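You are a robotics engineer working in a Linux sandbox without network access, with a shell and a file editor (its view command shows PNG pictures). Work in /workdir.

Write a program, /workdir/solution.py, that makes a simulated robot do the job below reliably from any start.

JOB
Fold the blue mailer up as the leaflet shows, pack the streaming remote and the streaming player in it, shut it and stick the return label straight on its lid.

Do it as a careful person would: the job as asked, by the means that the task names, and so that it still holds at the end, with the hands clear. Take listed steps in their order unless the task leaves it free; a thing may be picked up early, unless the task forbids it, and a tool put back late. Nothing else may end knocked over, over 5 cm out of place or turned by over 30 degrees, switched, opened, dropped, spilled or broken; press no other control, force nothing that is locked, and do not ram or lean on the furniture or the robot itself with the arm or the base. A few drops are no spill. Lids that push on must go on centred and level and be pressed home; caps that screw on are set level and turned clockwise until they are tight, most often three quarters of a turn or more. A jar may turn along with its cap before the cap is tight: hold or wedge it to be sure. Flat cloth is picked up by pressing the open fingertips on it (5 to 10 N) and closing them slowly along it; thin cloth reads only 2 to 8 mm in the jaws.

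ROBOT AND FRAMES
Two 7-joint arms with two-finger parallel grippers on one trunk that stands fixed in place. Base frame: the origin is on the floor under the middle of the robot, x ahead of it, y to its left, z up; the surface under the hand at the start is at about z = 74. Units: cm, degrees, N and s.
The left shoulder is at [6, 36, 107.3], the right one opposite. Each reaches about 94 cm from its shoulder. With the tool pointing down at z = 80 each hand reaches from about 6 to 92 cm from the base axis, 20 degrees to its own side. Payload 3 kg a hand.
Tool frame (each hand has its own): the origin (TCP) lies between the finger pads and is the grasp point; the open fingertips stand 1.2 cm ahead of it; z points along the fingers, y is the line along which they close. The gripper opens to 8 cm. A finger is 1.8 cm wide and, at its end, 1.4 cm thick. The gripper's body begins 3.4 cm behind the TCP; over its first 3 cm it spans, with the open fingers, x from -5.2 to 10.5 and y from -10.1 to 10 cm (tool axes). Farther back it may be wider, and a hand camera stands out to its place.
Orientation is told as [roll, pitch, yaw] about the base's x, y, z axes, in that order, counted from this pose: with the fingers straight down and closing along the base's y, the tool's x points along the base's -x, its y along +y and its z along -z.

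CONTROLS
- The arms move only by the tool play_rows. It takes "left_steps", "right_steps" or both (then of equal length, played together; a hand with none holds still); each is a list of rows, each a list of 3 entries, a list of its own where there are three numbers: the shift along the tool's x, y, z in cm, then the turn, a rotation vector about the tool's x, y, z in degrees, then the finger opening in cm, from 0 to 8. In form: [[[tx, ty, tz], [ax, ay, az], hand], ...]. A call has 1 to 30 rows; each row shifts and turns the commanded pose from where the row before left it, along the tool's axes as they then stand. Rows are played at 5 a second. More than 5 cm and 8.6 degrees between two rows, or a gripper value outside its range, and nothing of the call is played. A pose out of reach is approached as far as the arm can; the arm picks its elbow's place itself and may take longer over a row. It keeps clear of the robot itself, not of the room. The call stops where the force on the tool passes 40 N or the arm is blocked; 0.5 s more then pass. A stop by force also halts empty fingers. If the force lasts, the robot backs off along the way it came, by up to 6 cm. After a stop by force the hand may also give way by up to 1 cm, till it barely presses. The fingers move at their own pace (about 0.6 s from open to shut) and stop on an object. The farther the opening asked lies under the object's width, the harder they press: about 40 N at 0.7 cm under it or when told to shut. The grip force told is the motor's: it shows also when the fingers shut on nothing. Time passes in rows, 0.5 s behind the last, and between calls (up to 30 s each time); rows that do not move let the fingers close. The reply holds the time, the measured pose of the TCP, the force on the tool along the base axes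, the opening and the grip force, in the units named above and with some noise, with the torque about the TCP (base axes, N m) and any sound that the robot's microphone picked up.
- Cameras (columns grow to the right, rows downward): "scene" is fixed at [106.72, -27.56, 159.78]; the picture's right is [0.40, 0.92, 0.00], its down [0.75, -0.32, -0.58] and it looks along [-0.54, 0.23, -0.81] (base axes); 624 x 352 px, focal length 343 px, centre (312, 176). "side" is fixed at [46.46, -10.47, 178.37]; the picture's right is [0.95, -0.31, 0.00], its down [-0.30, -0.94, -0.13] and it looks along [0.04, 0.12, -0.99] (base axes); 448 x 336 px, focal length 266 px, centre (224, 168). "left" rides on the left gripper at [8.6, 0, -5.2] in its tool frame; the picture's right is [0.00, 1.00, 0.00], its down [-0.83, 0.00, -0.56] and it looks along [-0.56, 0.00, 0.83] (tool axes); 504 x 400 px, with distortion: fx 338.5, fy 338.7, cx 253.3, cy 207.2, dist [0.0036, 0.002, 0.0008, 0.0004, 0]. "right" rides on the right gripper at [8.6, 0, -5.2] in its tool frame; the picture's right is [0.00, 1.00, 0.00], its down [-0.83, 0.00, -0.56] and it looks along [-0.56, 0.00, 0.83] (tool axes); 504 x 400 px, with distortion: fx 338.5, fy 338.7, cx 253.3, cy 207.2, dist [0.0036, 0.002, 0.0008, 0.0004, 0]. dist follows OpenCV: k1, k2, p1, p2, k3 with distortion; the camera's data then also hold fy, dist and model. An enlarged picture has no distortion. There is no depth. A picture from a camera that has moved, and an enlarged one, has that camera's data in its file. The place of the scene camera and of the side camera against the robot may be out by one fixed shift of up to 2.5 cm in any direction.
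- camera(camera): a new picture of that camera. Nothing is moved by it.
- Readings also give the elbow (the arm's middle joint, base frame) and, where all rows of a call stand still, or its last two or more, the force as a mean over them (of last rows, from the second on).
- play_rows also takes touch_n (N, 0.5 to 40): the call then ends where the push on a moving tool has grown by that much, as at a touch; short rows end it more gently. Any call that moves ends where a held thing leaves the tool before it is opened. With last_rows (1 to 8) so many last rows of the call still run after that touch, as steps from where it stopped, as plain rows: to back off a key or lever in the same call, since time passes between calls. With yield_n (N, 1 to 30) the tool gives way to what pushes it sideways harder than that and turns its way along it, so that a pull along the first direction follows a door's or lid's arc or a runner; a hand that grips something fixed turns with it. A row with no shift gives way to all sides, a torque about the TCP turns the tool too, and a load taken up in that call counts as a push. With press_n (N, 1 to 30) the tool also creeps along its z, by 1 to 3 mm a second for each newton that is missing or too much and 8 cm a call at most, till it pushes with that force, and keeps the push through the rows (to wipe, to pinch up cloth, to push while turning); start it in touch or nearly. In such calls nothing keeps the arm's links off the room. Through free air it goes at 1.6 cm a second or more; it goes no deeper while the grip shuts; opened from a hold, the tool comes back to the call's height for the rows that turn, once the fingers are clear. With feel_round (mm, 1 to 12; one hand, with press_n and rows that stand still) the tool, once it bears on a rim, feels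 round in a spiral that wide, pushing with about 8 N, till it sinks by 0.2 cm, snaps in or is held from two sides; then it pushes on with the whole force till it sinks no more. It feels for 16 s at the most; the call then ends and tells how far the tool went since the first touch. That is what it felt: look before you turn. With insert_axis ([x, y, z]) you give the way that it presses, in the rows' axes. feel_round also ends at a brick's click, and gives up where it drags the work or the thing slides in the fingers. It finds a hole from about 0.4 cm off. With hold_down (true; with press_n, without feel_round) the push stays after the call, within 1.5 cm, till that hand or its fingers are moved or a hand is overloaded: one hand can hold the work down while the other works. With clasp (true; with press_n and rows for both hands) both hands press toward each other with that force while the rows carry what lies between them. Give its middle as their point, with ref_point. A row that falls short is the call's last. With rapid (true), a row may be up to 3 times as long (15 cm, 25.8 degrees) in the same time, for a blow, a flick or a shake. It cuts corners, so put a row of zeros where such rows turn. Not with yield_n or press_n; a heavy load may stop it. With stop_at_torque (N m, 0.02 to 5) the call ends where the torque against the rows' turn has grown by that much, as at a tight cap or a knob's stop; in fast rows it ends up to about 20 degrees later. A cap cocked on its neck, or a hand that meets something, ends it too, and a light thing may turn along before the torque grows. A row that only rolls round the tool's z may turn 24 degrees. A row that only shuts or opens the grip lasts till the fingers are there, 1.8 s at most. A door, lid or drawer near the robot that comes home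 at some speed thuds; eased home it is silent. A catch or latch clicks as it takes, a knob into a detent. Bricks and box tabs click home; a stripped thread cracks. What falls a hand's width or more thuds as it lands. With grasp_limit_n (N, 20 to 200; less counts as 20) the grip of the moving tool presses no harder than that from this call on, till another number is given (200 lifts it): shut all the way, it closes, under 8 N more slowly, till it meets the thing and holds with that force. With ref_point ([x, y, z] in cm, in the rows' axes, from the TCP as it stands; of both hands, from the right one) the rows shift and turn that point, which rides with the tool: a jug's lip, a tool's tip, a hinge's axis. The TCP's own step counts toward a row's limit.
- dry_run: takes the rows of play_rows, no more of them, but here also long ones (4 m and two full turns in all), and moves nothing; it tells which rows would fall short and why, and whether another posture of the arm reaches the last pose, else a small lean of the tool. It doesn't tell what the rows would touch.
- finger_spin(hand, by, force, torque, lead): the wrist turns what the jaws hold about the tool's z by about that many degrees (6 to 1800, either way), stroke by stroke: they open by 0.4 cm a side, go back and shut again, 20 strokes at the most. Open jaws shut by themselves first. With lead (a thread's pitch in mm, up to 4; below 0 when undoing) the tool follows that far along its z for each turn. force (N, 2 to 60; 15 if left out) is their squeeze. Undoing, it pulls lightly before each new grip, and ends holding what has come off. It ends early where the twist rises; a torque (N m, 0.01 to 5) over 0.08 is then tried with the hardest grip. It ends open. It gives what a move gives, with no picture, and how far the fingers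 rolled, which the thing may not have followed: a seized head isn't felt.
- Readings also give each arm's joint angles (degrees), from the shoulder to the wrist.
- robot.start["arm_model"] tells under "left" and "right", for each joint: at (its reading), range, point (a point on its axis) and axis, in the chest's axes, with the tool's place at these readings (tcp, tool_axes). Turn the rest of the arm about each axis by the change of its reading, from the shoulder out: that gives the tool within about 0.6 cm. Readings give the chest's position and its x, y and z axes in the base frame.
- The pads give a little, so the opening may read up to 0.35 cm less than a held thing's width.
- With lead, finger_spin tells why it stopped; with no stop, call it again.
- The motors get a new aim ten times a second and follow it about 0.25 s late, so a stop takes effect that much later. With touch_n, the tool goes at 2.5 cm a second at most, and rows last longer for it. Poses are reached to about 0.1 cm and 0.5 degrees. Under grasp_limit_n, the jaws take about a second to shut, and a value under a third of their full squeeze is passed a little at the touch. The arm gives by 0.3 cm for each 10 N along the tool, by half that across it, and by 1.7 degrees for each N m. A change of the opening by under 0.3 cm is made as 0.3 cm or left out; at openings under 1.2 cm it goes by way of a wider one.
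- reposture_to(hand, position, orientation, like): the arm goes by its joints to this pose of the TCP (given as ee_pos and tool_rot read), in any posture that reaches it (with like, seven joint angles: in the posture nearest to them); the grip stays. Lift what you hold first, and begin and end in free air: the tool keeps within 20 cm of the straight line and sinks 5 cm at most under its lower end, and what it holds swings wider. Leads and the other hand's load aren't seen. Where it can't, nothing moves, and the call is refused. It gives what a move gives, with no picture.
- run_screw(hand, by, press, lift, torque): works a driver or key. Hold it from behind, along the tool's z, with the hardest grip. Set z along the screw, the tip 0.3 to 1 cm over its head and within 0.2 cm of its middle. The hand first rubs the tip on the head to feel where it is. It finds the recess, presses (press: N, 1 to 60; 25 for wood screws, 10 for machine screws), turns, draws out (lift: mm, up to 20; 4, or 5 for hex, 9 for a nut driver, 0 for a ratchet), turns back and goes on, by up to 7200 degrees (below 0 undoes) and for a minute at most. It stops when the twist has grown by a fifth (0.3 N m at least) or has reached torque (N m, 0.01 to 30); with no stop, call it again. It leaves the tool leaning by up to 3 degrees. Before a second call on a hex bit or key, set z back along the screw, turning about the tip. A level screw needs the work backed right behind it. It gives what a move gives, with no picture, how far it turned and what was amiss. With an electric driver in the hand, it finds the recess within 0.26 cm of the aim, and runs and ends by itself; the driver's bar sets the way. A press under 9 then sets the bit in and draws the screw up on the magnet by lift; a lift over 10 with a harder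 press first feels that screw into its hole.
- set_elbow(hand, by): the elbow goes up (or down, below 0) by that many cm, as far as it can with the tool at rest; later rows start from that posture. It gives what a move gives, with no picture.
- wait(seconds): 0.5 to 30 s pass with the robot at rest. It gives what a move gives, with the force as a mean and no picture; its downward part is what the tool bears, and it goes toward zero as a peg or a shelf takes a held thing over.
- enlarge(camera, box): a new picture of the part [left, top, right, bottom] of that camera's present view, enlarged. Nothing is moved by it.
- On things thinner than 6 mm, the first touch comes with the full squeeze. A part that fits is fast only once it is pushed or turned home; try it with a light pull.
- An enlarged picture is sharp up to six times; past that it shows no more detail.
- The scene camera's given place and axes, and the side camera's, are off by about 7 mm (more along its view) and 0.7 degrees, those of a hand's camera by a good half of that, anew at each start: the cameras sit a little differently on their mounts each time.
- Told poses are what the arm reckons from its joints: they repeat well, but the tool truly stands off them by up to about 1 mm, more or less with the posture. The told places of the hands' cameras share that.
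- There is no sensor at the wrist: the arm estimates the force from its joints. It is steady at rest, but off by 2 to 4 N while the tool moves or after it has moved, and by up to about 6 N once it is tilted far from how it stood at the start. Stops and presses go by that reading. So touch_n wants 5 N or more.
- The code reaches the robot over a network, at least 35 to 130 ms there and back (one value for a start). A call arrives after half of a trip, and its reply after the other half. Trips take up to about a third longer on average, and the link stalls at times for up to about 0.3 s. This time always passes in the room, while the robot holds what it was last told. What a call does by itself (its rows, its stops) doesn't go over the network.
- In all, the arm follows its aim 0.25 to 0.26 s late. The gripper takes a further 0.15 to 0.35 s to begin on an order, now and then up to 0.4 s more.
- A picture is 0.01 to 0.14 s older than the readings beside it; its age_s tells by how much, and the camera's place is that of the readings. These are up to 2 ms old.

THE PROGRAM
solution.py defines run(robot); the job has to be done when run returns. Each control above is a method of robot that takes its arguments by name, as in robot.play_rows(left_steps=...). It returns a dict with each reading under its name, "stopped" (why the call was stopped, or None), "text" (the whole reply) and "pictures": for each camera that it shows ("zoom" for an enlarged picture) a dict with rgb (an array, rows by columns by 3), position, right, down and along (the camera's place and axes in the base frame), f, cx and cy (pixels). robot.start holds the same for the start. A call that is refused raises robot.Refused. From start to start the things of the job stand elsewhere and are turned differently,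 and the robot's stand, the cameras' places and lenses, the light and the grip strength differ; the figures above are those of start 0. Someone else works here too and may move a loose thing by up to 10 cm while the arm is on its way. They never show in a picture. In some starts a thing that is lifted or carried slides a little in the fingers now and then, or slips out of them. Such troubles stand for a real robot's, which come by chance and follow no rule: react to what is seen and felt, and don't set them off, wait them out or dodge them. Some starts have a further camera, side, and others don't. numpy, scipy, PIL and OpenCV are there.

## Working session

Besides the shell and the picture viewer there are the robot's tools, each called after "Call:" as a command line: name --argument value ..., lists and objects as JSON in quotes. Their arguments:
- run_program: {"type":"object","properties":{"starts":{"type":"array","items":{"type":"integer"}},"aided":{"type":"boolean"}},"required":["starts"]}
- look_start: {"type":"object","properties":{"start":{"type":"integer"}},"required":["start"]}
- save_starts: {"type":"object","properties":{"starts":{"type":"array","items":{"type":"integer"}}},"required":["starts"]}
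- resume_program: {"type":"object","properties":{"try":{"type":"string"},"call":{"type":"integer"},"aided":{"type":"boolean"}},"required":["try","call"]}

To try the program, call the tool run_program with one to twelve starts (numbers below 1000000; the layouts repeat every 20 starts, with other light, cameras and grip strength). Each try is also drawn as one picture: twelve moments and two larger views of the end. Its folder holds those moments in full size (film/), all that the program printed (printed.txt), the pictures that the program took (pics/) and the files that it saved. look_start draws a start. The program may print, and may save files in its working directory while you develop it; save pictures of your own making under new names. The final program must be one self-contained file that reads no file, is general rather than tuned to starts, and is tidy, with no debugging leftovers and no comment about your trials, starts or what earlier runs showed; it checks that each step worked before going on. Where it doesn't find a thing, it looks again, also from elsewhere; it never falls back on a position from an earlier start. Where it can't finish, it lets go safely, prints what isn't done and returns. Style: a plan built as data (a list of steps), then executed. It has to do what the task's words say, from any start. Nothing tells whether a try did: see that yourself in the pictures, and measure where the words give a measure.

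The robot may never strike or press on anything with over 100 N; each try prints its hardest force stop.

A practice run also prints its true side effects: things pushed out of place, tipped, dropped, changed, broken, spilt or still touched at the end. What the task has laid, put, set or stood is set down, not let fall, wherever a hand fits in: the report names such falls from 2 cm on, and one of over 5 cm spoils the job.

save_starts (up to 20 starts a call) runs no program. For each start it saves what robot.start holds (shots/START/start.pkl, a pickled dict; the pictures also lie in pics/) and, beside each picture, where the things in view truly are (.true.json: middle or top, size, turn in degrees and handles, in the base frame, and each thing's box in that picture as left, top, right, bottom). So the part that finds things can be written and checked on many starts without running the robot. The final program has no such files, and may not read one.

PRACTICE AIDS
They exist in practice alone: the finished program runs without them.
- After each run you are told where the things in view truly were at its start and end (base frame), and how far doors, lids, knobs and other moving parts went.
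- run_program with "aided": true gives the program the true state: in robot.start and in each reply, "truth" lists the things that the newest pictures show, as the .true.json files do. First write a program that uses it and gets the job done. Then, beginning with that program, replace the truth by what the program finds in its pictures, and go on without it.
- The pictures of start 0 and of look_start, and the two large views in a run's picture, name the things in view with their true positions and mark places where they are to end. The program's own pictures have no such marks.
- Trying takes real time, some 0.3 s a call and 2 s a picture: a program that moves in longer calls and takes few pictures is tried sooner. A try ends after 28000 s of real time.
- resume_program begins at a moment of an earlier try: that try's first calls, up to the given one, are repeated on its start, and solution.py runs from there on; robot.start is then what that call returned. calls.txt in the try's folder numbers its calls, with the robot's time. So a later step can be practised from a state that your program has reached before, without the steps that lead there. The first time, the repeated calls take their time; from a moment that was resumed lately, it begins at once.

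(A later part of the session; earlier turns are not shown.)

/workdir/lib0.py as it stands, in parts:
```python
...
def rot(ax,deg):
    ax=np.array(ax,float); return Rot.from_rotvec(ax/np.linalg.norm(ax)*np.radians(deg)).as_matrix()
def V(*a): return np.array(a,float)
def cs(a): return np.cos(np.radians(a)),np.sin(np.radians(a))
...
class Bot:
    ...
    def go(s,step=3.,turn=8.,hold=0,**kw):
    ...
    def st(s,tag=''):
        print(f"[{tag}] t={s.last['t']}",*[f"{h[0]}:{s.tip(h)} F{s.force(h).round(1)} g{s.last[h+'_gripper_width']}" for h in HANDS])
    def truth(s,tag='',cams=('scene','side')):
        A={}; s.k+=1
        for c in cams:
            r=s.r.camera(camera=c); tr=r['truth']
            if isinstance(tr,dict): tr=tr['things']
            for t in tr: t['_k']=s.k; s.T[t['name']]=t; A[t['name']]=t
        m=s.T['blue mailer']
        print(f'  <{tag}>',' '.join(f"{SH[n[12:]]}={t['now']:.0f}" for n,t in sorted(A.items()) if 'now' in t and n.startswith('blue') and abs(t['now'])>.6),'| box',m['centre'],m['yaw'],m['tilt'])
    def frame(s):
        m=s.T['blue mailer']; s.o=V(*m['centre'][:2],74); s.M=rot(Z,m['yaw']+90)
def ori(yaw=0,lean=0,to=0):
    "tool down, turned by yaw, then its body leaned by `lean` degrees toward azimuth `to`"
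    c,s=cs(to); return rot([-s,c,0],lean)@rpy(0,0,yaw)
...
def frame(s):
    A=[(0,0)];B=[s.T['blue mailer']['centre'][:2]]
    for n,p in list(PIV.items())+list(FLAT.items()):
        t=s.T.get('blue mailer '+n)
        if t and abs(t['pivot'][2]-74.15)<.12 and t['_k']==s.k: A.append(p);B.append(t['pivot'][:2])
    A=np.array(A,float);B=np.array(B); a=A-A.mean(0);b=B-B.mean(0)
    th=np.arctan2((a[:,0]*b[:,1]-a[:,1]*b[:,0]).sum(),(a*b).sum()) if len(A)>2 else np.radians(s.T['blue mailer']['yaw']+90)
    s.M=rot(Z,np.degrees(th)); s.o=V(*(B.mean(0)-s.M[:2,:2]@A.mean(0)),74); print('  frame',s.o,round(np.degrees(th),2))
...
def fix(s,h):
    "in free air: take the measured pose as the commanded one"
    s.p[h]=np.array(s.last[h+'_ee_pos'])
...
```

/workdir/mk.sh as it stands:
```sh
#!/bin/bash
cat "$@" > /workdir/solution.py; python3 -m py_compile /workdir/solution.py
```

Call:
run_program --starts '[12]' --aided true

```text
start 12: the program ran to its end; ended at 100 s after 101 calls; force stops 0; side effects: rp box is still touched; rp box left inner is still touched; picture: runs/023_start12/film.png
truly, at the start (base frame, cm): blue mailer middle [55.3, -5.3, 74.1], turned -87.0 degrees; streaming remote middle [47.3, 25.4, 74.8], turned -68.0 degrees; blue mailer inside top [55.7, -5.3, 74.3], turned -87.0 degrees; streaming player middle [65.1, 24.0, 74.8], turned -109.0 degrees; return label middle [59.4, -44.0, 81.5], turned -78.0 degrees; blue mailer right inner wall middle [56.2, -24.1, 74.1], turned to 0.0 degrees (shut 90.0, open 0.0); blue mailer right wall top middle [56.1, -20.9, 74.1], turned to 0.0 degrees (shut 90.0, open 0.0); blue mailer right outer wall middle [55.9, -17.6, 74.1], turned to -0.0 degrees (shut 90.0, open 0.0);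 blue mailer right front ear middle [47.7, -17.1, 74.1], turned to -0.0 degrees (shut 90.0, open 0.0); blue mailer right back ear middle [64.1, -16.3, 74.1], turned to 0.0 degrees (shut 90.0, open 0.0); label feeder middle [63.4, -43.1, 77.7], turned -78.0 degrees; blue mailer front wall middle [47.0, -5.8, 74.1], turned to 0.0 degrees (shut 90.0, open 0.0); blue mailer right lid wing middle [72.4, -14.8, 74.1], turned to 0.0 degrees (shut 90.0, open 0.0); blue mailer left inner wall middle [54.3, 13.5, 74.1], turned to 0.0 degrees (shut 90.0, open 0.0); blue mailer back wall middle [63.6, -4.9, 74.1], turned to -0.0 degrees (shut 90.0, open 0.0); blue mailer left wall top middle [54.5, 10.2, 74.1], turned to 0.0 degrees (shut 90.0, open 0.0)
truly, at the end (base frame, cm): blue mailer middle [55.4, -5.6, 74.1], turned -86.0 degrees; streaming remote middle [47.3, 25.4, 74.8], turned -68.0 degrees; blue mailer inside top [55.8, -5.6, 74.3], turned -86.0 degrees; streaming player middle [65.1, 24.0, 74.8], turned -109.0 degrees; return label middle [59.4, -44.0, 81.5], turned -78.0 degrees; blue mailer left inner wall middle [54.1, 13.1, 75.0], turned to 2.0 degrees (shut 90.0, open 0.0); blue mailer right outer wall middle [56.2, -17.9, 74.2], turned to 0.0 degrees (shut 90.0, open 0.0); blue mailer left wall top middle [54.3, 9.9, 74.6], turned to 2.3 degrees (shut 90.0, open 0.0); blue mailer front wall middle [47.1, -6.2, 74.2], turned to 0.0 degrees (shut 90.0, open 0.0); blue mailer back wall middle [63.7, -5.1, 74.1], turned to 0.0 degrees (shut 90.0, open 0.0); blue mailer right front ear middle [48.0, -17.6, 74.2], turned to 0.0 degrees (shut 90.0, open 0.0); blue mailer right back ear middle [64.4, -16.4, 74.2], turned to 0.0 degrees (shut 90.0, open 0.0); blue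 mailer right wall top middle [56.5, -21.2, 74.2], turned to -0.0 degrees (shut 90.0, open 0.0); blue mailer left outer wall middle [54.5, 6.6, 74.3], turned to 3.7 degrees (shut 90.0, open 0.0); blue mailer right inner wall middle [56.7, -24.4, 74.2], turned to -0.0 degrees (shut 90.0, open 0.0); blue mailer left front ear middle [46.4, 5.1, 74.2], turned to 0.0 degrees (shut 90.0, open 0.0)
truly, parts that move: blue mailer right inner wall turns from 90 (shut) to 0 (open) degrees: 0 at the start, 0 to 0 on the way, -0 at the end; blue mailer right wall top turns from 90 (shut) to 0 (open) degrees: 0 at the start, 0 to 0 on the way, -0 at the end; blue mailer right outer wall turns from 90 (shut) to 0 (open) degrees: -0 at the start, -0 to -0 on the way, 0 at the end; blue mailer right front ear turns from 90 (shut) to 0 (open) degrees: -0 at the start, -0 to -0 on the way, 0 at the end; blue mailer right back ear turns from 90 (shut) to 0 (open) degrees: 0 at the start, 0 to 0 on the way, 0 at the end; blue mailer front wall turns from 90 (shut) to 0 (open) degrees: 0 at the start, 0 to 0 on the way, 0 at the end; blue mailer right lid wing turns from 90 (shut) to 0 (open) degrees: 0 at the start, 0 to 0 on the way, 0 at the end; blue mailer left inner wall turns from 90 (shut) to 0 (open) degrees: 0 at the start, 0 to 3.1 on the way, 2 at the end
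```

```bash
cd /workdir && ./lg 150 | grep -v "^  <>\|frame"
```

```text
/workdir/runs/023_start12
  <start>  | box [55.3, -5.3, 74.1] -87.0 0
[press (1, 'pos', 15)] t=12.8 l:[ 0.08 25.13  2.1 ] F[ 0.5 -0.1  0.8] g4.2 r:[ 0.05 -5.02  0.46] F[-6.5 -1.7 18. ] g4.99
[pushed] t=19.1 l:[ 0.05 22.92  2.22] F[ 0.6  0.7 -0.2] g4.2 r:[ 0.06 -5.    0.46] F[-6.1 -1.3 17.7] g4.99
[up] t=20.4 l:[ 0.09 22.67  2.62] F[ 0.9  0.4 -0.1] g4.2 r:[ 0.06 -5.    0.46] F[-5.9 -1.4 17.5] g4.99
  <lifted>  | box [55.3, -5.3, 74.1] -87.0 0
[swap] t=21.7 l:[ 0.06 22.54  2.62] F[-0.7  0.7 -0.3] g4.2 r:[ 0.07 -5.    0.46] F[-6.2 -1.7 17.9] g4.99
  <swap>  | box [55.3, -5.3, 74.1] -87.0 0
[swap] t=22.9 l:[-0.02 22.44  2.67] F[-0.8  0.5  0.2] g4.2 r:[ 0.07 -5.    0.46] F[-6.1 -1.5 17.8] g4.99
  <swap>  | box [55.3, -5.3, 74.1] -87.0 0
[swap] t=24.2 l:[-0.08 22.55  2.7 ] F[-0.9  0.2 -0.9] g4.2 r:[ 0.07 -5.    0.46] F[-6.1 -1.4 17.8] g4.99
  <swap>  | box [55.3, -5.3, 74.1] -87.0 0
[swap] t=25.4 l:[-0.15 22.7   2.67] F[ 0.3 -0.   0.9] g4.2 r:[ 0.07 -5.    0.46] F[-5.9 -1.3 17.6] g4.99
  <swap>  | box [55.3, -5.3, 74.1] -87.0 0
[swap] t=26.7 l:[-0.2  22.89  2.71] F[-1.  -0.1  0.7] g4.2 r:[ 0.07 -5.    0.46] F[-6.  -1.4 17.7] g4.99
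  <swap>  | box [55.3, -5.3, 74.1] -87.0 0
[press (1, 'pos', 8)] t=31.1 l:[ 0.06 25.13  2.13] F[-0.8 -1.1  0.4] g4.2 r:[ 0.05 -5.    0.5 ] F[2.  2.8 5. ] g4.99
[pushed] t=36.6 l:[ 0.08 23.02  0.08] F[1.1 2.8 0.3] g4.2 r:[ 0.02 -5.02  0.49] F[1.5 2.4 5.2] g4.99
[up] t=38.0 l:[ 0.15 22.8   0.6 ] F[-0.5  1.9 -0.3] g4.18 r:[-0.02 -5.12  0.49] F[0.8 0.6 5.9] g4.99
  <lifted> LI=1 LO=3 LT=2 | box [55.3, -5.5, 74.1] -87.0 0
[swap] t=39.2 l:[ 0.07 22.67  0.56] F[1.1 3.3 1.5] g4.2 r:[-0.02 -5.12  0.49] F[ 0.6 -0.1  6.3] g4.99
  <swap> LI=1 LO=3 LT=2 | box [55.3, -5.5, 74.1] -87.0 0
[swap] t=40.5 l:[ 0.03 22.51  0.55] F[0.8 5.6 0.4] g4.2 r:[-0.01 -5.13  0.49] F[ 0.8 -0.2  6.3] g4.99
  <swap> LI=1 LT=1 | box [55.4, -5.6, 74.1] -87.0 0
[swap] t=41.8 l:[-0.09 22.64  0.53] F[ 1.2  3.1 -0.1] g4.18 r:[-0.02 -5.13  0.49] F[ 0.4 -0.6  6.5] g4.99
  <swap> LI=1 LT=1 | box [55.3, -5.6, 74.1] -87.0 0
[swap] t=43.0 l:[-0.16 22.78  0.53] F[-0.3  1.9  0.4] g4.18 r:[-0.02 -5.13  0.49] F[ 0.4 -0.6  6.5] g4.99
  <swap> LI=1 LT=1 | box [55.3, -5.6, 74.1] -87.0 0
[swap] t=44.3 l:[-0.22 22.94  0.56] F[ 0.2  2.3 -0.4] g4.18 r:[-0.02 -5.13  0.49] F[ 0.5 -0.5  6.4] g4.99
  <swap> LI=1 LT=1 | box [55.3, -5.6, 74.1] -87.0 0
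[press (0, 'pos', 15)] t=49.7 l:[ 0.09 25.19  2.03] F[1.8 0.  0.6] g4.2 r:[ 0.05 -4.99  0.35] F[-3.3 -0.4 15.3] g5.02
[pushed] t=55.0 l:[ 0.11 23.01  0.04] F[0.5 3.4 0.8] g4.18 r:[ 0.04 -4.75  0.35] F[-3.2 -0.6 15.2] g5.02
[up] t=56.4 l:[ 0.17 22.89  0.59] F[1.3 4.  1.4] g4.2 r:[ 0.04 -4.75  0.35] F[-2.8 -0.2 15. ] g5.02
  <lifted> LI=2 LO=4 LT=3 | box [55.4, -5.6, 74.1] -87.0 0
[swap] t=57.6 l:[ 0.1  22.75  0.57] F[0.5 4.8 1.4] g4.2 r:[ 0.04 -4.75  0.35] F[-3.  -0.7 15.1] g5.02
  <swap> LI=3 LO=4 LT=3 | box [55.4, -5.6, 74.1] -87.0 0
[swap] t=58.9 l:[ 0.07 22.7   0.56] F[-0.4  6.1  0.7] g4.2 r:[ 0.05 -4.75  0.35] F[-3.  -0.8 15.2] g5.02
  <swap> LI=3 LO=3 LT=3 | box [55.4, -5.6, 74.1] -87.0 0
[swap] t=60.1 l:[-0.07 22.75  0.57] F[0.2 6.1 0.1] g4.18 r:[ 0.05 -4.78  0.35] F[-3.  -1.1 15. ] g5.02
  <swap> LI=3 LO=3 LT=3 | box [55.3, -5.6, 74.1] -87.0 0
[swap] t=61.4 l:[-0.13 22.9   0.55] F[ 0.1  3.9 -0.8] g4.18 r:[ 0.05 -4.78  0.35] F[-3.  -1.2 15. ] g5.02
  <swap> LI=3 LO=3 LT=3 | box [55.3, -5.6, 74.1] -87.0 0
[swap] t=62.6 l:[-0.19 23.04  0.57] F[1.2 3.9 0.2] g4.18 r:[ 0.05 -4.78  0.35] F[-3.1 -1.3 15. ] g5.02
  <swap> LI=3 LO=3 LT=3 | box [55.3, -5.6, 74.1] -87.0 0
[press (1, 'hd', 12)] t=68.6 l:[ 0.08 25.08  2.03] F[ 0.3 -0.   0.3] g4.2 r:[ 0.09 -5.04  0.47] F[-1.  -3.5 12.3] g5.02
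[pushed] t=74.1 l:[ 0.14 23.02  0.07] F[0.1 2.  0.1] g4.2 r:[-0.01 -5.05  0.47] F[-1.  -3.6 12.4] g5.02
[up] t=75.5 l:[ 0.21 22.91  0.53] F[0.6 4.6 0.7] g4.22 r:[-0.01 -5.06  0.47] F[-0.9 -3.5 12.1] g5.02
  <lifted> LI=2 LO=3 LT=2 | box [55.4, -5.5, 74.1] -87.0 0
[swap] t=76.8 l:[ 0.19 22.78  0.54] F[-0.5  4.3 -0.5] g4.2 r:[-0.01 -5.06  0.47] F[-1.  -3.7 12.3] g5.02
  <swap> LI=2 LO=3 LT=2 | box [55.4, -5.5, 74.1] -87.0 0
[swap] t=78.0 l:[ 0.09 22.68  0.57] F[1.3 5.  0.4] g4.2 r:[-0.01 -5.06  0.47] F[-1.1 -3.8 12.4] g5.02
  <swap> LI=2 LO=3 LT=2 | box [55.4, -5.5, 74.1] -86.0 0
[swap] t=79.3 l:[-0.02 22.78  0.53] F[0.4 5.2 0.5] g4.18 r:[-0.02 -5.07  0.47] F[-1.4 -4.1 12.4] g5.02
  <swap> LI=2 LO=3 LT=2 | box [55.4, -5.6, 74.1] -86.0 0
[swap] t=80.6 l:[-0.08 22.92  0.54] F[-0.7  3.9  0.5] g4.18 r:[-0.02 -5.08  0.47] F[-1.3 -4.2 12.4] g5.02
  <swap> LI=2 LO=3 LT=2 | box [55.4, -5.6, 74.1] -86.0 0
[swap] t=81.8 l:[-0.17 23.08  0.54] F[1.1 4.  0.4] g4.18 r:[-0.02 -5.08  0.47] F[-1.4 -4.2 12.4] g5.02
  <swap> LI=2 LO=3 LT=2 | box [55.4, -5.6, 74.1] -86.0 0
[press (0, 'hd', 12)] t=87.2 l:[ 0.15 25.18  2.01] F[ 0.1 -0.1  0.9] g4.2 r:[ 0.08 -4.99  0.35] F[-2.9 -0.4 11.4] g4.95
[pushed] t=92.7 l:[ 0.1  23.04  0.18] F[0.4 3.3 1.2] g4.2 r:[ 0.07 -4.98  0.35] F[-2.9 -0.4 11.4] g4.95
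[up] t=94.1 l:[ 0.15 22.84  0.59] F[-0.3  3.   0.2] g4.18 r:[ 0.08 -5.04  0.35] F[-2.1 -0.9 11.5] g4.97
  <lifted> LI=2 LO=4 LT=2 | box [55.4, -5.6, 74.1] -86.0 0
[swap] t=95.3 l:[ 0.11 22.71  0.62] F[0.6 2.9 0.3] g4.22 r:[ 0.08 -5.04  0.35] F[-2.  -1.3 11.6] g4.97
  <swap> LI=2 LO=4 LT=2 | box [55.4, -5.6, 74.1] -86.0 0
[swap] t=96.6 l:[ 0.03 22.59  0.63] F[ 1.1  3.1 -0.1] g4.2 r:[ 0.08 -5.04  0.35] F[-2.2 -1.6 11.9] g4.97
  <swap> LI=2 LO=4 LT=2 | box [55.4, -5.6, 74.1] -86.0 0
[swap] t=97.8 l:[-0.06 22.7   0.63] F[-0.2  3.3  0.2] g4.18 r:[ 0.06 -5.02  0.34] F[-2.2 -1.9 11.8] g4.97
  <swap> LI=2 LO=4 LT=2 | box [55.4, -5.6, 74.1] -86.0 0
[swap] t=99.1 l:[-0.12 22.84  0.65] F[-1.2  2.5  0.8] g4.18 r:[ 0.06 -5.02  0.34] F[-2.1 -1.8 11.8] g4.97
  <swap> LI=2 LO=4 LT=2 | box [55.4, -5.6, 74.1] -86.0 0
[swap] t=100.4 l:[-0.17 23.01  0.64] F[-0.1  2.3  1. ] g4.18 r:[ 0.06 -5.02  0.34] F[-2.  -1.7 11.8] g4.97
  <swap> LI=2 LO=4 LT=2 | box [55.4, -5.6, 74.1] -86.0 0
```

```bash
cd /workdir && tail -2 runs/023_start12/calls.txt; cat > e1.py <<'EOF'
def run(robot):
    b=Bot(robot); C=('left','scene')
    b.truth('start'); b.frame(); b.st()
    L=ori(-90); g=4.2; w=g/2+1.3
    def P(side,v,z,psi,rho,lam=0):
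        R=rot(X,-lam)@rot(Z,-psi)@rot(Y,-rho)@L
        return (V(side*w,v,z)-R@V(-.9,side*w,0),R,g)
    rho=8
    b.go(left=[P(-1,21.6-.7*h,.15+h,-8,rho*(1-h/2),15*h) for h in (.3,.6,1,1.5,2)]); b.st('lean'); b.truth('lean',C)
    Q=lambda v,z,l=30:P(-1,v,z,0,0,l)
    for v in (18,16,14):
        b.go(left=Q(v,2.5),step=.3); b.st(v); b.truth('in',C)
        if b.T['blue mailer left outer wall']['now']<3: return
    for v in (12,10,8,6,4.5):
        b.go(left=Q(v,4,40),step=.5,hold=3); b.st(v); b.truth(f'in {v}',C)
        b.go(left=Q(v+3,3,40),step=.5,hold=3); b.truth('out 3',C)
        b.go(left=Q(v+6,2,40),step=.5,hold=3); b.truth('out 6',C)
    b.go(left=Q(v+9,2,40),step=.5,hold=3); b.truth('out 9',C)
    robot.wait(seconds=20); b.truth('20 s',C)
EOF
./mk.sh lib0.py e1.py
```

```text
100 100.4 s play_rows
101 100.5 s camera
```

Call:
resume_program --try "023_start12" --call 100 --aided true

```text
start 12: the program ran to its end; ended at 181 s after 65 calls; force stops 1, the hardest at 40 N; side effects: rp box is still touched; picture: runs/024_start12/film.png
truly, at the start (base frame, cm): blue mailer middle [55.3, -5.3, 74.1], turned -87.0 degrees; streaming remote middle [47.3, 25.4, 74.8], turned -68.0 degrees; blue mailer inside top [55.7, -5.3, 74.3], turned -87.0 degrees; streaming player middle [65.1, 24.0, 74.8], turned -109.0 degrees; return label middle [59.4, -44.0, 81.5], turned -78.0 degrees; blue mailer right inner wall middle [56.2, -24.1, 74.1], turned to 0.0 degrees (shut 90.0, open 0.0); blue mailer right wall top middle [56.1, -20.9, 74.1], turned to 0.0 degrees (shut 90.0, open 0.0); blue mailer right outer wall middle [55.9, -17.6, 74.1], turned to -0.0 degrees (shut 90.0, open 0.0); blue mailer right front ear middle [47.7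, -17.1, 74.1], turned to -0.0 degrees (shut 90.0, open 0.0); blue mailer right back ear middle [64.1, -16.3, 74.1], turned to 0.0 degrees (shut 90.0, open 0.0); label feeder middle [63.4, -43.1, 77.7], turned -78.0 degrees; blue mailer front wall middle [47.0, -5.8, 74.1], turned to 0.0 degrees (shut 90.0, open 0.0); blue mailer right lid wing middle [72.4, -14.8, 74.1], turned to 0.0 degrees (shut 90.0, open 0.0); blue mailer left inner wall middle [54.3, 13.5, 74.1], turned to 0.0 degrees (shut 90.0, open 0.0); blue mailer back wall middle [63.6, -4.9, 74.1], turned to -0.0 degrees (shut 90.0, open 0.0); blue mailer left wall top middle [54.5, 10.2, 74.1], turned to 0.0 degrees (shut 90.0, open 0.0)
truly, at the end (base frame, cm): blue mailer middle [56.3, -13.2, 74.2], turned -85.0 degrees; streaming remote middle [47.0, 26.1, 74.8], turned -63.0 degrees; blue mailer inside top [56.7, -13.2, 74.3], turned -85.0 degrees; streaming player middle [65.1, 24.0, 74.8], turned -109.0 degrees; return label middle [59.4, -44.0, 81.5], turned -78.0 degrees; blue mailer left inner wall middle [54.5, 5.5, 74.2], turned to 0.4 degrees (shut 90.0, open 0.0); blue mailer left wall top middle [54.8, 2.3, 74.2], turned to 0.2 degrees (shut 90.0, open 0.0); blue mailer front wall middle [48.0, -14.0, 74.2], turned to 0.0 degrees (shut 90.0, open 0.0); blue mailer back wall middle [64.6, -12.4, 74.2], turned to -0.0 degrees (shut 90.0, open 0.0); blue mailer left outer wall middle [55.2, -1.0, 74.2], turned to 0.2 degrees (shut 90.0, open 0.0); blue mailer left front ear middle [47.1, -2.7, 74.2], turned to 0.0 degrees (shut 90.0, open 0.0); blue mailer left back ear middle [63.4, -1.1, 74.2], turned to 0.1 degrees (shut 90.0, open 0.0); blue mailer right outer wall middle [57.5, -25.5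, 74.2], turned to 0.2 degrees (shut 90.0, open 0.0); blue mailer right front ear middle [49.2, -25.3, 74.2], turned to 0.8 degrees (shut 90.0, open 0.0); blue mailer right back ear middle [65.5, -23.8, 74.2], turned to 0.8 degrees (shut 90.0, open 0.0); blue mailer lid middle [72.8, -11.7, 74.1], turned to 0.0 degrees (shut 90.0, open 0.0)
truly, parts that move: blue mailer right inner wall turns from 90 (shut) to 0 (open) degrees: 0 at the start, 0 to 0 on the way, -0 at the end; blue mailer right wall top turns from 90 (shut) to 0 (open) degrees: 0 at the start, 0 to 0 on the way, 0 at the end; blue mailer right outer wall turns from 90 (shut) to 0 (open) degrees: -0 at the start, -0 to 0.8 on the way, 0.2 at the end; blue mailer right front ear turns from 90 (shut) to 0 (open) degrees: -0 at the start, -0 to 0.8 on the way, 0.8 at the end; blue mailer right back ear turns from 90 (shut) to 0 (open) degrees: 0 at the start, 0 to 0.8 on the way, 0.8 at the end; blue mailer front wall turns from 90 (shut) to 0 (open) degrees: 0 at the start, 0 to 0 on the way, 0 at the end; blue mailer right lid wing turns from 90 (shut) to 0 (open) degrees: 0 at the start, 0 to 0 on the way, 0 at the end; blue mailer left inner wall turns from 90 (shut) to 0 (open) degrees: 0 at the start, 0 to 10.9 on the way, 0.4 at the end
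```

```bash
cd /workdir && ./lg 150 | grep -v "^  <>\|frame"
```

```text
/workdir/runs/024_start12
  <start> LI=2 LO=4 LT=2 | box [55.4, -5.6, 74.1] -86.0 0
[] t=100.4 l:[-0.08 23.12  0.64] F[-0.1  2.3  1. ] g4.18 r:[ 0.06 -4.94  0.36] F[-2.  -1.7 11.8] g4.97
[lean] t=102.5 l:[-0.13 21.35  1.62] F[0.  1.9 2.7] g4.2 r:[ 0.13 -5.    0.34] F[-1.5 -4.3 13.1] g4.99
  <lean> LI=11 LO=4 LT=11 | box [55.5, -6.0, 74.1] -86.0 0
STOP stopped in row 3 (right hand): the force on the tool passed its limit at 40 N (the readings are from after the stop); the commanded pose is now t
[18] t=103.8 l:[-0.08 20.98  1.76] F[ 1.4 -2.   0.3] g4.18 r:[ 0.16 -4.92  0.37] F[-0.4  0.4  1. ] g4.99
  <in> LI=6 LO=10 LT=6 RBE=1 RFE=1 RO=1 | box [55.6, -6.3, 74.2] -85.0 0
[16] t=107.5 l:[ 0.03 16.84  2.04] F[ 0.1 -1.9  2.1] g4.2 r:[ 0.15 -4.94  0.4 ] F[-0.1  0.8  0.2] g4.99
  <in> LI=6 LO=10 LT=7 RBE=1 RFE=1 | box [56.3, -10.1, 74.2] -84.0 0
[14] t=109.6 l:[ 0.04 14.88  2.03] F[ 1.7 -1.3 -0.5] g4.2 r:[ 0.16 -4.94  0.4 ] F[-0.4  1.3  0.5] g4.99
  <in> LI=6 LO=10 LT=7 RBE=1 RFE=1 | box [56.3, -12.1, 74.2] -84.0 0
[12] t=111.9 l:[ 0.03 12.79  3.44] F[ 1.  -2.4  0.7] g4.2 r:[ 0.16 -5.    0.36] F[-0.1  0.9  1.1] g4.99
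  <in 12> LI=9 LO=15 LT=10 RBE=1 RFE=1 | box [56.3, -13.2, 74.1] -85.0 0
  <out 3> RBE=1 RFE=1 | box [56.3, -13.2, 74.1] -85.0 0
  <out 6> RBE=1 RFE=1 | box [56.3, -13.2, 74.1] -85.0 0
[10] t=122.1 l:[ 0.07 10.83  3.55] F[ 0.8 -2.8  1.7] g4.2 r:[ 0.15 -4.98  0.36] F[-0.3  1.6 -0.2] g4.99
  <in 10> RBE=1 RFE=1 | box [56.3, -13.2, 74.2] -85.0 0
  <out 3> RBE=1 RFE=1 | box [56.3, -13.2, 74.2] -85.0 0
  <out 6> RBE=1 RFE=1 | box [56.3, -13.2, 74.2] -85.0 0
[8] t=132.3 l:[0.03 8.84 3.63] F[ 0.5 -2.3  0.6] g4.2 r:[ 0.16 -4.97  0.36] F[-0.   1.2 -0.8] g4.99
  <in 8> RBE=1 RFE=1 | box [56.3, -13.2, 74.2] -85.0 0
  <out 3> RBE=1 RFE=1 | box [56.3, -13.2, 74.2] -85.0 0
  <out 6> RBE=1 RFE=1 | box [56.3, -13.2, 74.2] -85.0 0
[6] t=142.5 l:[0.09 6.8  3.77] F[ 1.5 -2.4  1.3] g4.2 r:[ 0.16 -4.97  0.36] F[-0.   1.1 -0.8] g4.99
  <in 6> RBE=1 RFE=1 | box [56.3, -13.2, 74.2] -85.0 0
  <out 3> RBE=1 RFE=1 | box [56.3, -13.2, 74.2] -85.0 0
  <out 6> RBE=1 RFE=1 | box [56.3, -13.2, 74.2] -85.0 0
[4.5] t=152.5 l:[0.07 5.23 3.81] F[ 1.8 -2.2  2.2] g4.2 r:[ 0.16 -4.98  0.36] F[-0.3  1.  -1.2] g4.99
  <in 4.5> RBE=1 RFE=1 | box [56.3, -13.2, 74.2] -85.0 0
  <out 3> RBE=1 RFE=1 | box [56.3, -13.2, 74.2] -85.0 0
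  <out 6> RBE=1 RFE=1 | box [56.3, -13.2, 74.2] -85.0 0
  <out 9> RBE=1 RFE=1 | box [56.3, -13.2, 74.2] -85.0 0
  <20 s> RBE=1 RFE=1 | box [56.3, -13.2, 74.2] -85.0 0
```

```bash
cd /workdir && cat > e1.py <<'EOF'
def run(robot):
    b=Bot(robot); C=('left','scene')
    b.truth('start'); b.frame(); b.st()
    L=ori(-90); g=4.2; w=g/2+1.3
    def P(side,v,z,psi,rho,lam=0,up=0):
        R=rot(X,-lam)@rot(Z,-psi)@rot(Y,-rho)@L
        return (V(side*w,v,z)-R@V(-.9,side*w,-up),R,g)
    def E(a):
        c,s=cs(a); f=min(1,(a-6)/15)
        return P(-1,21.7-10.2*(1-c),10.2*s,-8,8*(1-f),30*f,.9)
    def chk(tag):
        b.truth(tag,C); return b.T['blue mailer left outer wall']['now']
    k0=8
    for a in (14,22,30,40,50,60,70,80):
        b.go(left=[E(k) for k in range(k0,a+1,2)],hold=2); b.st(a); k0=a+2
        if chk(a)<2: return
        if a in (40,60):
            for k in range(a-10,9,-10):
                b.go(left=[E(k+5),E(k)]); chk(f'back {k}')
            k0=12
    for k in range(a-10,9,-10):
        b.go(left=[E(k+5),E(k)]); chk(f'back {k}')
    robot.wait(seconds=20); b.truth('20 s',C)
EOF
./mk.sh lib0.py e1.py
```

```text
(no output)
```

Call:
resume_program --try "023_start12" --call 100 --aided true

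```text
start 12: the program ran to its end; ended at 160 s after 74 calls; force stops 1, the hardest at 40 N; side effects: none; picture: runs/025_start12/film.png
truly, at the start (base frame, cm): blue mailer middle [55.3, -5.3, 74.1], turned -87.0 degrees; streaming remote middle [47.3, 25.4, 74.8], turned -68.0 degrees; blue mailer inside top [55.7, -5.3, 74.3], turned -87.0 degrees; streaming player middle [65.1, 24.0, 74.8], turned -109.0 degrees; return label middle [59.4, -44.0, 81.5], turned -78.0 degrees; blue mailer right inner wall middle [56.2, -24.1, 74.1], turned to 0.0 degrees (shut 90.0, open 0.0); blue mailer right wall top middle [56.1, -20.9, 74.1], turned to 0.0 degrees (shut 90.0, open 0.0); blue mailer right outer wall middle [55.9, -17.6, 74.1], turned to -0.0 degrees (shut 90.0, open 0.0); blue mailer right front ear middle [47.7, -17.1, 74.1], turned to -0.0 degrees (shut 90.0, open 0.0); blue mailer right back ear middle [64.1, -16.3, 74.1], turned to 0.0 degrees (shut 90.0, open 0.0); label feeder middle [63.4, -43.1, 77.7], turned -78.0 degrees; blue mailer front wall middle [47.0, -5.8, 74.1], turned to 0.0 degrees (shut 90.0, open 0.0); blue mailer right lid wing middle [72.4, -14.8, 74.1], turned to 0.0 degrees (shut 90.0, open 0.0); blue mailer left inner wall middle [54.3, 13.5, 74.1], turned to 0.0 degrees (shut 90.0, open 0.0); blue mailer back wall middle [63.6, -4.9, 74.1], turned to -0.0 degrees (shut 90.0, open 0.0); blue mailer left wall top middle [54.5, 10.2, 74.1], turned to 0.0 degrees (shut 90.0, open 0.0)
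truly, at the end (base frame, cm): blue mailer middle [56.3, -8.8, 74.2], turned -82.0 degrees; streaming remote middle [47.3, 25.4, 74.8], turned -68.0 degrees; blue mailer inside top [56.7, -8.7, 74.3], turned -82.0 degrees; streaming player middle [65.1, 24.0, 74.8], turned -109.0 degrees; return label middle [59.4, -44.0, 81.5], turned -78.0 degrees; blue mailer front wall middle [48.0, -9.9, 74.2], turned to 0.0 degrees (shut 90.0, open 0.0); blue mailer left inner wall middle [53.9, 9.3, 77.3], turned to 0.7 degrees (shut 90.0, open 0.0); blue mailer back wall middle [64.6, -7.7, 74.1], turned to -0.0 degrees (shut 90.0, open 0.0); blue mailer right outer wall middle [57.9, -21.0, 74.2], turned to 0.4 degrees (shut 90.0, open 0.0); blue mailer left wall top middle [54.3, 6.3, 76.2], turned to 0.5 degrees (shut 90.0, open 0.0); blue mailer right front ear middle [49.7, -21.2, 74.2], turned to 0.4 degrees (shut 90.0, open 0.0); blue mailer right back ear middle [65.9, -19.0, 74.2], turned to 0.4 degrees (shut 90.0, open 0.0); blue mailer left outer wall middle [54.7, 3.2, 75.1], turned to 18.8 degrees (shut 90.0, open 0.0); blue mailer right wall top middle [58.4, -24.2, 74.2], turned to 0.0 degrees (shut 90.0, open 0.0); blue mailer left front ear middle [46.6, 1.4, 74.2], turned to 0.0 degrees (shut 90.0, open 0.0); blue mailer left back ear middle [62.9, 3.6, 74.2], turned to 0.0 degrees (shut 90.0, open 0.0)
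truly, parts that move: blue mailer right inner wall turns from 90 (shut) to 0 (open) degrees: 0 at the start, 0 to 0 on the way, 0 at the end; blue mailer right wall top turns from 90 (shut) to 0 (open) degrees: 0 at the start, 0 to 0 on the way, 0 at the end; blue mailer right outer wall turns from 90 (shut) to 0 (open) degrees: -0 at the start, -0 to 0.4 on the way, 0.4 at the end; blue mailer right front ear turns from 90 (shut) to 0 (open) degrees: -0 at the start, -0 to 0.4 on the way, 0.4 at the end; blue mailer right back ear turns from 90 (shut) to 0 (open) degrees: 0 at the start, 0 to 0.4 on the way, 0.4 at the end; blue mailer front wall turns from 90 (shut) to 0 (open) degrees: 0 at the start, 0 to 0 on the way, 0 at the end; blue mailer right lid wing turns from 90 (shut) to 0 (open) degrees: 0 at the start, 0 to 0 on the way, 0 at the end; blue mailer left inner wall turns from 90 (shut) to 0 (open) degrees: 0 at the start, 0 to 12.5 on the way, 0.7 at the end
```

```bash
cd /workdir && ./lg 150 | grep -v "^  <>\|frame"
```

```text
/workdir/runs/025_start12
  <start> LI=2 LO=4 LT=2 | box [55.4, -5.6, 74.1] -86.0 0
[] t=100.4 l:[-0.08 23.12  0.64] F[-0.1  2.3  1. ] g4.18 r:[ 0.06 -4.94  0.36] F[-2.  -1.7 11.8] g4.97
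[14] t=102.3 l:[-0.14 22.48  1.49] F[1.1 0.8 1.6] g4.18 r:[ 0.09 -4.98  0.36] F[-2.  -2.6 11.3] g4.99
  <14> LI=6 LO=6 LT=7 | box [55.4, -5.8, 74.1] -86.0 0
[22] t=104.3 l:[-0.17 21.63  2.41] F[ 1.5 -0.2  0.2] g4.18 r:[ 0.09 -4.96  0.36] F[-1.1 -1.4 10.9] g4.99
  <22> LI=8 LO=10 LT=9 | box [55.4, -5.7, 74.1] -86.0 0
[30] t=106.2 l:[-0.19 21.02  3.66] F[1.2 2.  1.8] g4.18 r:[ 0.09 -4.96  0.36] F[-1.2 -1.9 11.3] g4.99
  <30> LI=10 LO=14 LT=11 | box [55.4, -5.7, 74.1] -86.0 0
[40] t=108.3 l:[-0.15 20.01  5.13] F[-0.4  0.6  1.4] g4.2 r:[ 0.09 -4.96  0.36] F[-1.2 -1.9 11.2] g4.99
  <40> LI=12 LO=21 LT=14 | box [55.4, -5.7, 74.1] -86.0 0
  <back 30> LI=8 LO=17 LT=9 | box [55.4, -5.7, 74.1] -86.0 0
  <back 20> LI=5 LO=12 LT=5 | box [55.4, -5.7, 74.1] -86.0 0
  <back 10> LI=2 LO=7 LT=2 | box [55.4, -5.7, 74.1] -86.0 0
[50] t=117.3 l:[-0.16 18.71  6.35] F[ 1.6 -0.8  0.5] g4.18 r:[ 0.14 -4.95  0.35] F[-2.7 -3.  13.2] g4.99
  <50> LI=9 LO=33 LT=10 | box [55.4, -5.8, 74.1] -86.0 0
[60] t=119.4 l:[-0.19 17.26  7.4 ] F[ 0.9 -0.4  1.4] g4.2 r:[ 0.14 -4.95  0.34] F[-2.4 -2.5 13. ] g4.99
  <60> LI=9 LO=42 LT=10 | box [55.4, -5.8, 74.1] -86.0 0
  <back 50> LI=6 LO=36 LT=7 | box [55.4, -5.8, 74.1] -86.0 0
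  <back 40> LI=4 LO=30 LT=5 | box [55.4, -5.8, 74.1] -86.0 0
  <back 30> LI=3 LO=23 LT=3 | box [55.4, -5.8, 74.1] -86.0 0
  <back 20> LI=1 LO=17 LT=1 | box [55.4, -5.8, 74.1] -86.0 0
  <back 10> LI=1 LO=17 LT=1 | box [55.4, -5.8, 74.1] -86.0 0
STOP stopped in row 8 (right hand): the force on the tool passed its limit at 40 N (the readings are from after the stop); the commanded pose is now t
[70] t=128.1 l:[-0.1  21.58  2.42] F[ 1.8 -2.4  0.2] g4.2 r:[ 0.13 -4.87  0.37] F[ 1.3  1.2 -1. ] g4.99
  <70> LI=2 LO=18 LT=1 | box [55.4, -5.9, 74.2] -85.0 0
[80] t=130.6 l:[-0.28 13.98  8.61] F[ 0.8 -0.9  0.7] g4.2 r:[ 0.14 -4.89  0.4 ] F[ 0.8  0.6 -0.6] g4.99
  <80> LI=6 LO=47 LT=7 | box [56.3, -8.8, 74.2] -82.0 0
  <back 70> LI=5 LO=40 LT=6 | box [56.3, -8.8, 74.2] -82.0 0
  <back 60> LI=1 LO=19 | box [56.3, -8.8, 74.1] -82.0 0
  <back 50> LI=1 LO=19 | box [56.3, -8.8, 74.2] -82.0 0
  <back 40> LI=1 LO=19 | box [56.3, -8.8, 74.1] -82.0 0
  <back 30> LI=1 LO=19 | box [56.3, -8.8, 74.1] -82.0 0
  <back 20> LI=1 LO=19 | box [56.3, -8.8, 74.2] -82.0 0
  <back 10> LI=1 LO=19 | box [56.3, -8.8, 74.2] -82.0 0
  <20 s> LI=1 LO=19 | box [56.3, -8.8, 74.2] -82.0 0
```

```bash
cd /workdir && awk '$2>124 && $2<129' runs/025_start12/calls.txt; cat > e1.py <<'EOF'
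def run(robot):
    b=Bot(robot); C=('left','scene')
    b.truth('start'); b.frame(); b.st()
    L=ori(-90); g=0
    H=ori(90,25,-90); hp=lambda z:(V(0,-8.3,z)+.9*H[:,0]*-1,H,5)
    b.go(right=([0,-5,2],ori(90),5),left=([0,24,3],ori(-90,25,90),0)); b.go(right=hp(1.2),hold=2); b.fix('right')
    b.go(right=hp(.4),step=.15); b.go(right=hp(.4),hold=8,press_n=12,hold_down=True); b.st('hold')
    def E(a,r):
        c,s=cs(a); lam=np.interp(a,[0,90,130,180],[30,30,0,0])
        R=rot(X,-lam)@L
        return (V(0,9.33+r*c+.15*s,.15+r*s-.15*c)-R@V(-.9,0,0),R,0)
    def chk(tag):
        b.truth(tag,C); return b.T['blue mailer left outer wall']['now']
    rr=lambda a:np.interp(a,[10,40,60,100,130],[12.3,11.6,11,10,7.5])
    k0=12
    for a,lo in ((50,0),(80,30),(100,40),(120,50),(140,55),(160,60),(175,60)):
        b.go(left=[E(k,rr(k)) for k in range(k0,a+1,2)],hold=2); b.st(a); k0=a+2
        if chk(a)<25: return
        if lo:
            for k in range(a-15,lo-16,-15):
                b.go(left=[E(k+10,rr(k+10)),E(k+5,rr(k+5)),E(k,rr(k))]); 
                if chk(f'back {k}')>k+6: break
            k0=k
    robot.wait(seconds=20); b.truth('20 s',C)
EOF
./mk.sh lib0.py e1.py
```

```text
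141 124.1 s camera
142 125.8 s play_rows
143 125.9 s camera
144 126.0 s camera
145 128.1 s play_rows
146 128.1 s camera
147 128.2 s camera
```

Call:
resume_program --try "025_start12" --call 144 --aided true

```text
start 12: the program ran to its end; ended at 259 s after 128 calls; force stops 0; side effects: rp box is still touched; picture: runs/026_start12/film.png
truly, at the start (base frame, cm): blue mailer middle [55.3, -5.3, 74.1], turned -87.0 degrees; streaming remote middle [47.3, 25.4, 74.8], turned -68.0 degrees; blue mailer inside top [55.7, -5.3, 74.3], turned -87.0 degrees; streaming player middle [65.1, 24.0, 74.8], turned -109.0 degrees; return label middle [59.4, -44.0, 81.5], turned -78.0 degrees; blue mailer right inner wall middle [56.2, -24.1, 74.1], turned to 0.0 degrees (shut 90.0, open 0.0); blue mailer right wall top middle [56.1, -20.9, 74.1], turned to 0.0 degrees (shut 90.0, open 0.0); blue mailer right outer wall middle [55.9, -17.6, 74.1], turned to -0.0 degrees (shut 90.0, open 0.0); blue mailer right front ear middle [47.7, -17.1, 74.1], turned to -0.0 degrees (shut 90.0, open 0.0); blue mailer right back ear middle [64.1, -16.3, 74.1], turned to 0.0 degrees (shut 90.0, open 0.0); label feeder middle [63.4, -43.1, 77.7], turned -78.0 degrees; blue mailer front wall middle [47.0, -5.8, 74.1], turned to 0.0 degrees (shut 90.0, open 0.0); blue mailer right lid wing middle [72.4, -14.8, 74.1], turned to 0.0 degrees (shut 90.0, open 0.0); blue mailer left inner wall middle [54.3, 13.5, 74.1], turned to 0.0 degrees (shut 90.0, open 0.0); blue mailer back wall middle [63.6, -4.9, 74.1], turned to -0.0 degrees (shut 90.0, open 0.0); blue mailer left wall top middle [54.5, 10.2, 74.1], turned to 0.0 degrees (shut 90.0, open 0.0)
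truly, at the end (base frame, cm): blue mailer middle [55.5, -5.5, 74.1], turned -86.0 degrees; streaming remote middle [47.3, 25.4, 74.8], turned -68.0 degrees; blue mailer inside top [55.9, -5.5, 74.3], turned -86.0 degrees; streaming player middle [65.1, 24.0, 74.8], turned -109.0 degrees; return label middle [59.4, -44.0, 81.5], turned -78.0 degrees; blue mailer right outer wall middle [56.4, -17.8, 74.2], turned to 0.1 degrees (shut 90.0, open 0.0); blue mailer left wall top middle [54.8, 3.8, 80.4], turned to 29.8 degrees (shut 90.0, open 0.0); blue mailer left inner wall middle [54.9, 2.2, 83.2], turned to 1.6 degrees (shut 90.0, open 0.0); blue mailer right wall top middle [56.7, -21.1, 74.2], turned to -0.0 degrees (shut 90.0, open 0.0); blue mailer right front ear middle [48.2, -17.5, 74.2], turned to 0.1 degrees (shut 90.0, open 0.0); blue mailer right back ear middle [64.5, -16.2, 74.2], turned to 0.1 degrees (shut 90.0, open 0.0); blue mailer left outer wall middle [54.8, 3.8, 77.1], turned to 88.5 degrees (shut 90.0, open 0.0); blue mailer right inner wall middle [56.9, -24.3, 74.2], turned to -0.0 degrees (shut 90.0, open 0.0); blue mailer front wall middle [47.2, -6.2, 74.1], turned to 0.0 degrees (shut 90.0, open 0.0); blue mailer back wall middle [63.8, -4.9, 74.1], turned to -0.0 degrees (shut 90.0, open 0.0); blue mailer left front ear middle [46.4, 5.2, 74.2], turned to 0.0 degrees (shut 90.0, open 0.0)
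truly, parts that move: blue mailer right inner wall turns from 90 (shut) to 0 (open) degrees: 0 at the start, 0 to 0 on the way, -0 at the end; blue mailer right wall top turns from 90 (shut) to 0 (open) degrees: 0 at the start, 0 to 0 on the way, -0 at the end; blue mailer right outer wall turns from 90 (shut) to 0 (open) degrees: -0 at the start, -0 to 0.1 on the way, 0.1 at the end; blue mailer right front ear turns from 90 (shut) to 0 (open) degrees: -0 at the start, -0 to 0.1 on the way, 0.1 at the end; blue mailer right back ear turns from 90 (shut) to 0 (open) degrees: 0 at the start, 0 to 0.1 on the way, 0.1 at the end; blue mailer front wall turns from 90 (shut) to 0 (open) degrees: 0 at the start, 0 to 0 on the way, 0 at the end; blue mailer right lid wing turns from 90 (shut) to 0 (open) degrees: 0 at the start, 0 to 0 on the way, 0 at the end; blue mailer left inner wall turns from 90 (shut) to 0 (open) degrees: 0 at the start, -10.5 to 12.5 on the way, 1.6 at the end
```

```bash
cd /workdir && ./lg 150 | grep -v "^  <>\|frame"
```

```text
/workdir/runs/026_start12
  <start> LI=1 LO=17 LT=1 | box [55.4, -5.8, 74.1] -86.0 0
[] t=126.0 l:[ 0.02 22.87  1.  ] F[-0.1 -0.8  1.5] g4.2 r:[ 0.11 -4.76  0.36] F[-1.6 -2.6 10.6] g4.99
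[hold] t=132.6 l:[-0.03 24.01  3.08] F[ 1.4 -1.1  0.7] g0.0 r:[ 0.07 -7.36  0.65] F[-2.1 -2.6 12.3] g4.99
[50] t=137.6 l:[-0.   17.51  8.37] F[ 0.5 -1.7  0.8] g0.0 r:[ 0.09 -7.35  0.65] F[-1.7 -2.2 12.1] g4.99
  <50> LI=7 LO=44 LT=8 | box [55.4, -5.7, 74.2] -86.0 0
[80] t=141.7 l:[ 0.   12.21 10.1 ] F[ 0.5 -1.   0.7] g0.0 r:[ 0.1  -7.34  0.65] F[-1.7 -2.3 12.1] g4.99
  <80> LI=6 LO=74 LT=7 | box [55.5, -5.7, 74.1] -86.0 0
  <back 65> LI=4 LO=62 LT=5 | box [55.5, -5.7, 74.1] -86.0 0
  <back 50> LI=3 LO=48 LT=3 | box [55.5, -5.7, 74.1] -86.0 0
  <back 35> LI=1 LO=35 LT=1 | box [55.5, -5.7, 74.1] -86.0 0
  <back 20> LI=1 LO=35 LT=1 | box [55.5, -5.7, 74.1] -86.0 0
[100] t=157.0 l:[-0.03  8.68  9.86] F[ 1.3 -0.6  0.5] g0.0 r:[ 0.11 -7.33  0.65] F[-1.1 -1.8 12. ] g4.99
  <100> LI=3 LO=97 LT=4 | box [55.5, -5.7, 74.1] -86.0 0
  <back 85> LI=3 LO=82 LT=4 | box [55.5, -5.7, 74.1] -86.0 0
  <back 70> LI=3 LO=68 LT=3 | box [55.5, -5.7, 74.1] -86.0 0
  <back 55> LI=2 LO=54 LT=2 | box [55.5, -5.7, 74.1] -86.0 0
  <back 40> LI=1 LO=48 LT=1 | box [55.5, -5.7, 74.1] -86.0 0
[120] t=172.2 l:[0.01 6.34 7.48] F[-0.1 -0.8  0.5] g0.0 r:[ 0.12 -7.31  0.65] F[-1.8 -2.3 11.9] g4.99
  <120> LI=2 LO=118 LT=3 | box [55.5, -5.7, 74.1] -86.0 0
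  <back 105> LI=2 LO=103 LT=3 | box [55.5, -5.7, 74.1] -86.0 0
  <back 90> LI=2 LO=88 LT=3 | box [55.5, -5.7, 74.1] -86.0 0
  <back 75> LI=2 LO=74 LT=2 | box [55.5, -5.7, 74.1] -86.0 0
  <back 60> LI=1 LO=60 LT=1 | box [55.5, -5.7, 74.1] -86.0 0
  <back 45> LI=1 LO=60 LT=1 | box [55.5, -5.7, 74.1] -86.0 0
[140] t=190.3 l:[-0.02  4.75  5.36] F[0.5 0.4 1.6] g0.0 r:[ 0.12 -7.29  0.63] F[-1.4 -2.  11.8] g4.99
  <140> LI=1 LO=138 LT=2 | box [55.5, -5.6, 74.1] -86.0 0
  <back 125> LI=1 LO=124 LT=2 | box [55.5, -5.6, 74.1] -86.0 0
  <back 110> LI=1 LO=109 LT=2 | box [55.5, -5.6, 74.1] -86.0 0
  <back 95> LI=1 LO=94 LT=2 | box [55.5, -5.6, 74.1] -86.0 0
  <back 80> LI=1 LO=79 LT=2 | box [55.5, -5.6, 74.1] -86.0 0
  <back 65> LI=1 LO=73 LT=2 | box [55.5, -5.6, 74.1] -86.0 0
[160] t=208.4 l:[0.06 3.55 3.62] F[-2.2  8.5 12.2] g0.0 r:[ 0.13 -7.28  0.63] F[-2.8 -3.2 14.5] g4.99
  <160> LI=2 LO=146 LT=34 | box [55.5, -5.6, 74.1] -86.0 0
  <back 145> LI=2 LO=140 LT=19 | box [55.5, -5.6, 74.1] -86.0 0
  <back 130> LI=2 LO=126 LT=17 | box [55.5, -5.6, 74.1] -86.0 0
  <back 115> LI=2 LO=109 LT=17 | box [55.5, -5.6, 74.1] -86.0 0
  <back 100> LI=2 LO=93 LT=16 | box [55.5, -5.6, 74.1] -86.0 0
  <back 85> LI=2 LO=83 LT=15 | box [55.5, -5.6, 74.1] -86.0 0
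  <back 70> LI=2 LO=83 LT=15 | box [55.5, -5.6, 74.1] -86.0 0
  !! short left 1.6
[175] t=228.6 l:[0.18 2.75 2.69] F[-5.8  7.2 30.4] g0.0 r:[ 0.13 -7.27  0.63] F[ 1.  -1.4 12.2] g4.99
  <175> LI=-10 LO=152 LT=60 | box [55.5, -5.6, 74.1] -86.0 0
  <back 160> LO=146 LT=50 | box [55.5, -5.6, 74.1] -86.0 0
  <back 145> LI=3 LO=135 LT=38 | box [55.5, -5.5, 74.1] -86.0 0
  <back 130> LI=2 LO=122 LT=33 | box [55.5, -5.5, 74.1] -86.0 0
  <back 115> LI=2 LO=104 LT=31 | box [55.5, -5.5, 74.1] -86.0 0
  <back 100> LI=2 LO=88 LT=30 | box [55.5, -5.5, 74.1] -86.0 0
  <back 85> LI=2 LO=88 LT=30 | box [55.5, -5.5, 74.1] -86.0 0
  <back 70> LI=2 LO=88 LT=30 | box [55.5, -5.5, 74.1] -86.0 0
  <20 s> LI=2 LO=88 LT=30 | box [55.5, -5.5, 74.1] -86.0 0
```

```bash
cd /workdir && tail -1 runs/026_start12/calls.txt; cat > e1.py <<'EOF'
def run(robot):
    b=Bot(robot); C=('scene','side')
    b.truth('start'); b.frame(); b.st()
    L=ori(-90)
    def chk(tag):
        b.truth(tag,C); return b.T['blue mailer left outer wall']['now']
    def I(a,r):
        c,s=cs(a); R=L
        return (V(0,9.33+r*c-.15*s,.15+r*s+.15*c)-R@V(.9,0,0),R,0)
    def E(a,r):
        c,s=cs(a); lam=np.interp(a,[0,90,130,180],[30,30,0,0])
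        R=rot(X,-lam)@L
        return (V(0,9.33+r*c+.15*s,.15+r*s-.15*c)-R@V(-.9,0,0),R,0)
    b.go(left=[([0,16,18],L,0),([0,3,18],L,0),([0,3,10.5],L,0)]); chk('in')
    k0=100
    for a in (50,25,2):
        b.go(left=[I(k,10) for k in range(k0,a-1,-3)],hold=2); chk(f'down {a}')
        b.go(left=[I(k,10) for k in range(a,101,3)],hold=2); chk('free')
    b.go(left=[([0,3,18],L,0),([0,24,18],L,0),E(40,11)]); chk('out')
    rr=lambda a:np.interp(a,[10,40,60,100,130],[12.3,11.6,11,10,7.5])
    for a,t in ((120,0),(120,15),(143,0),(143,0),(143,15)):
        b.go(left=[E(k,rr(k)) for k in range(40,a+1,4)]+[E(a,rr(a))]); chk(f'fold {a} {t}')
        if t: robot.wait(seconds=t)
        b.go(left=[E(k,rr(k)) for k in range(a,39,-4)]); chk('free')
    robot.wait(seconds=30);robot.wait(seconds=30); chk('60 s')
EOF
./mk.sh lib0.py e1.py
```

```text
272 258.8 s camera
```

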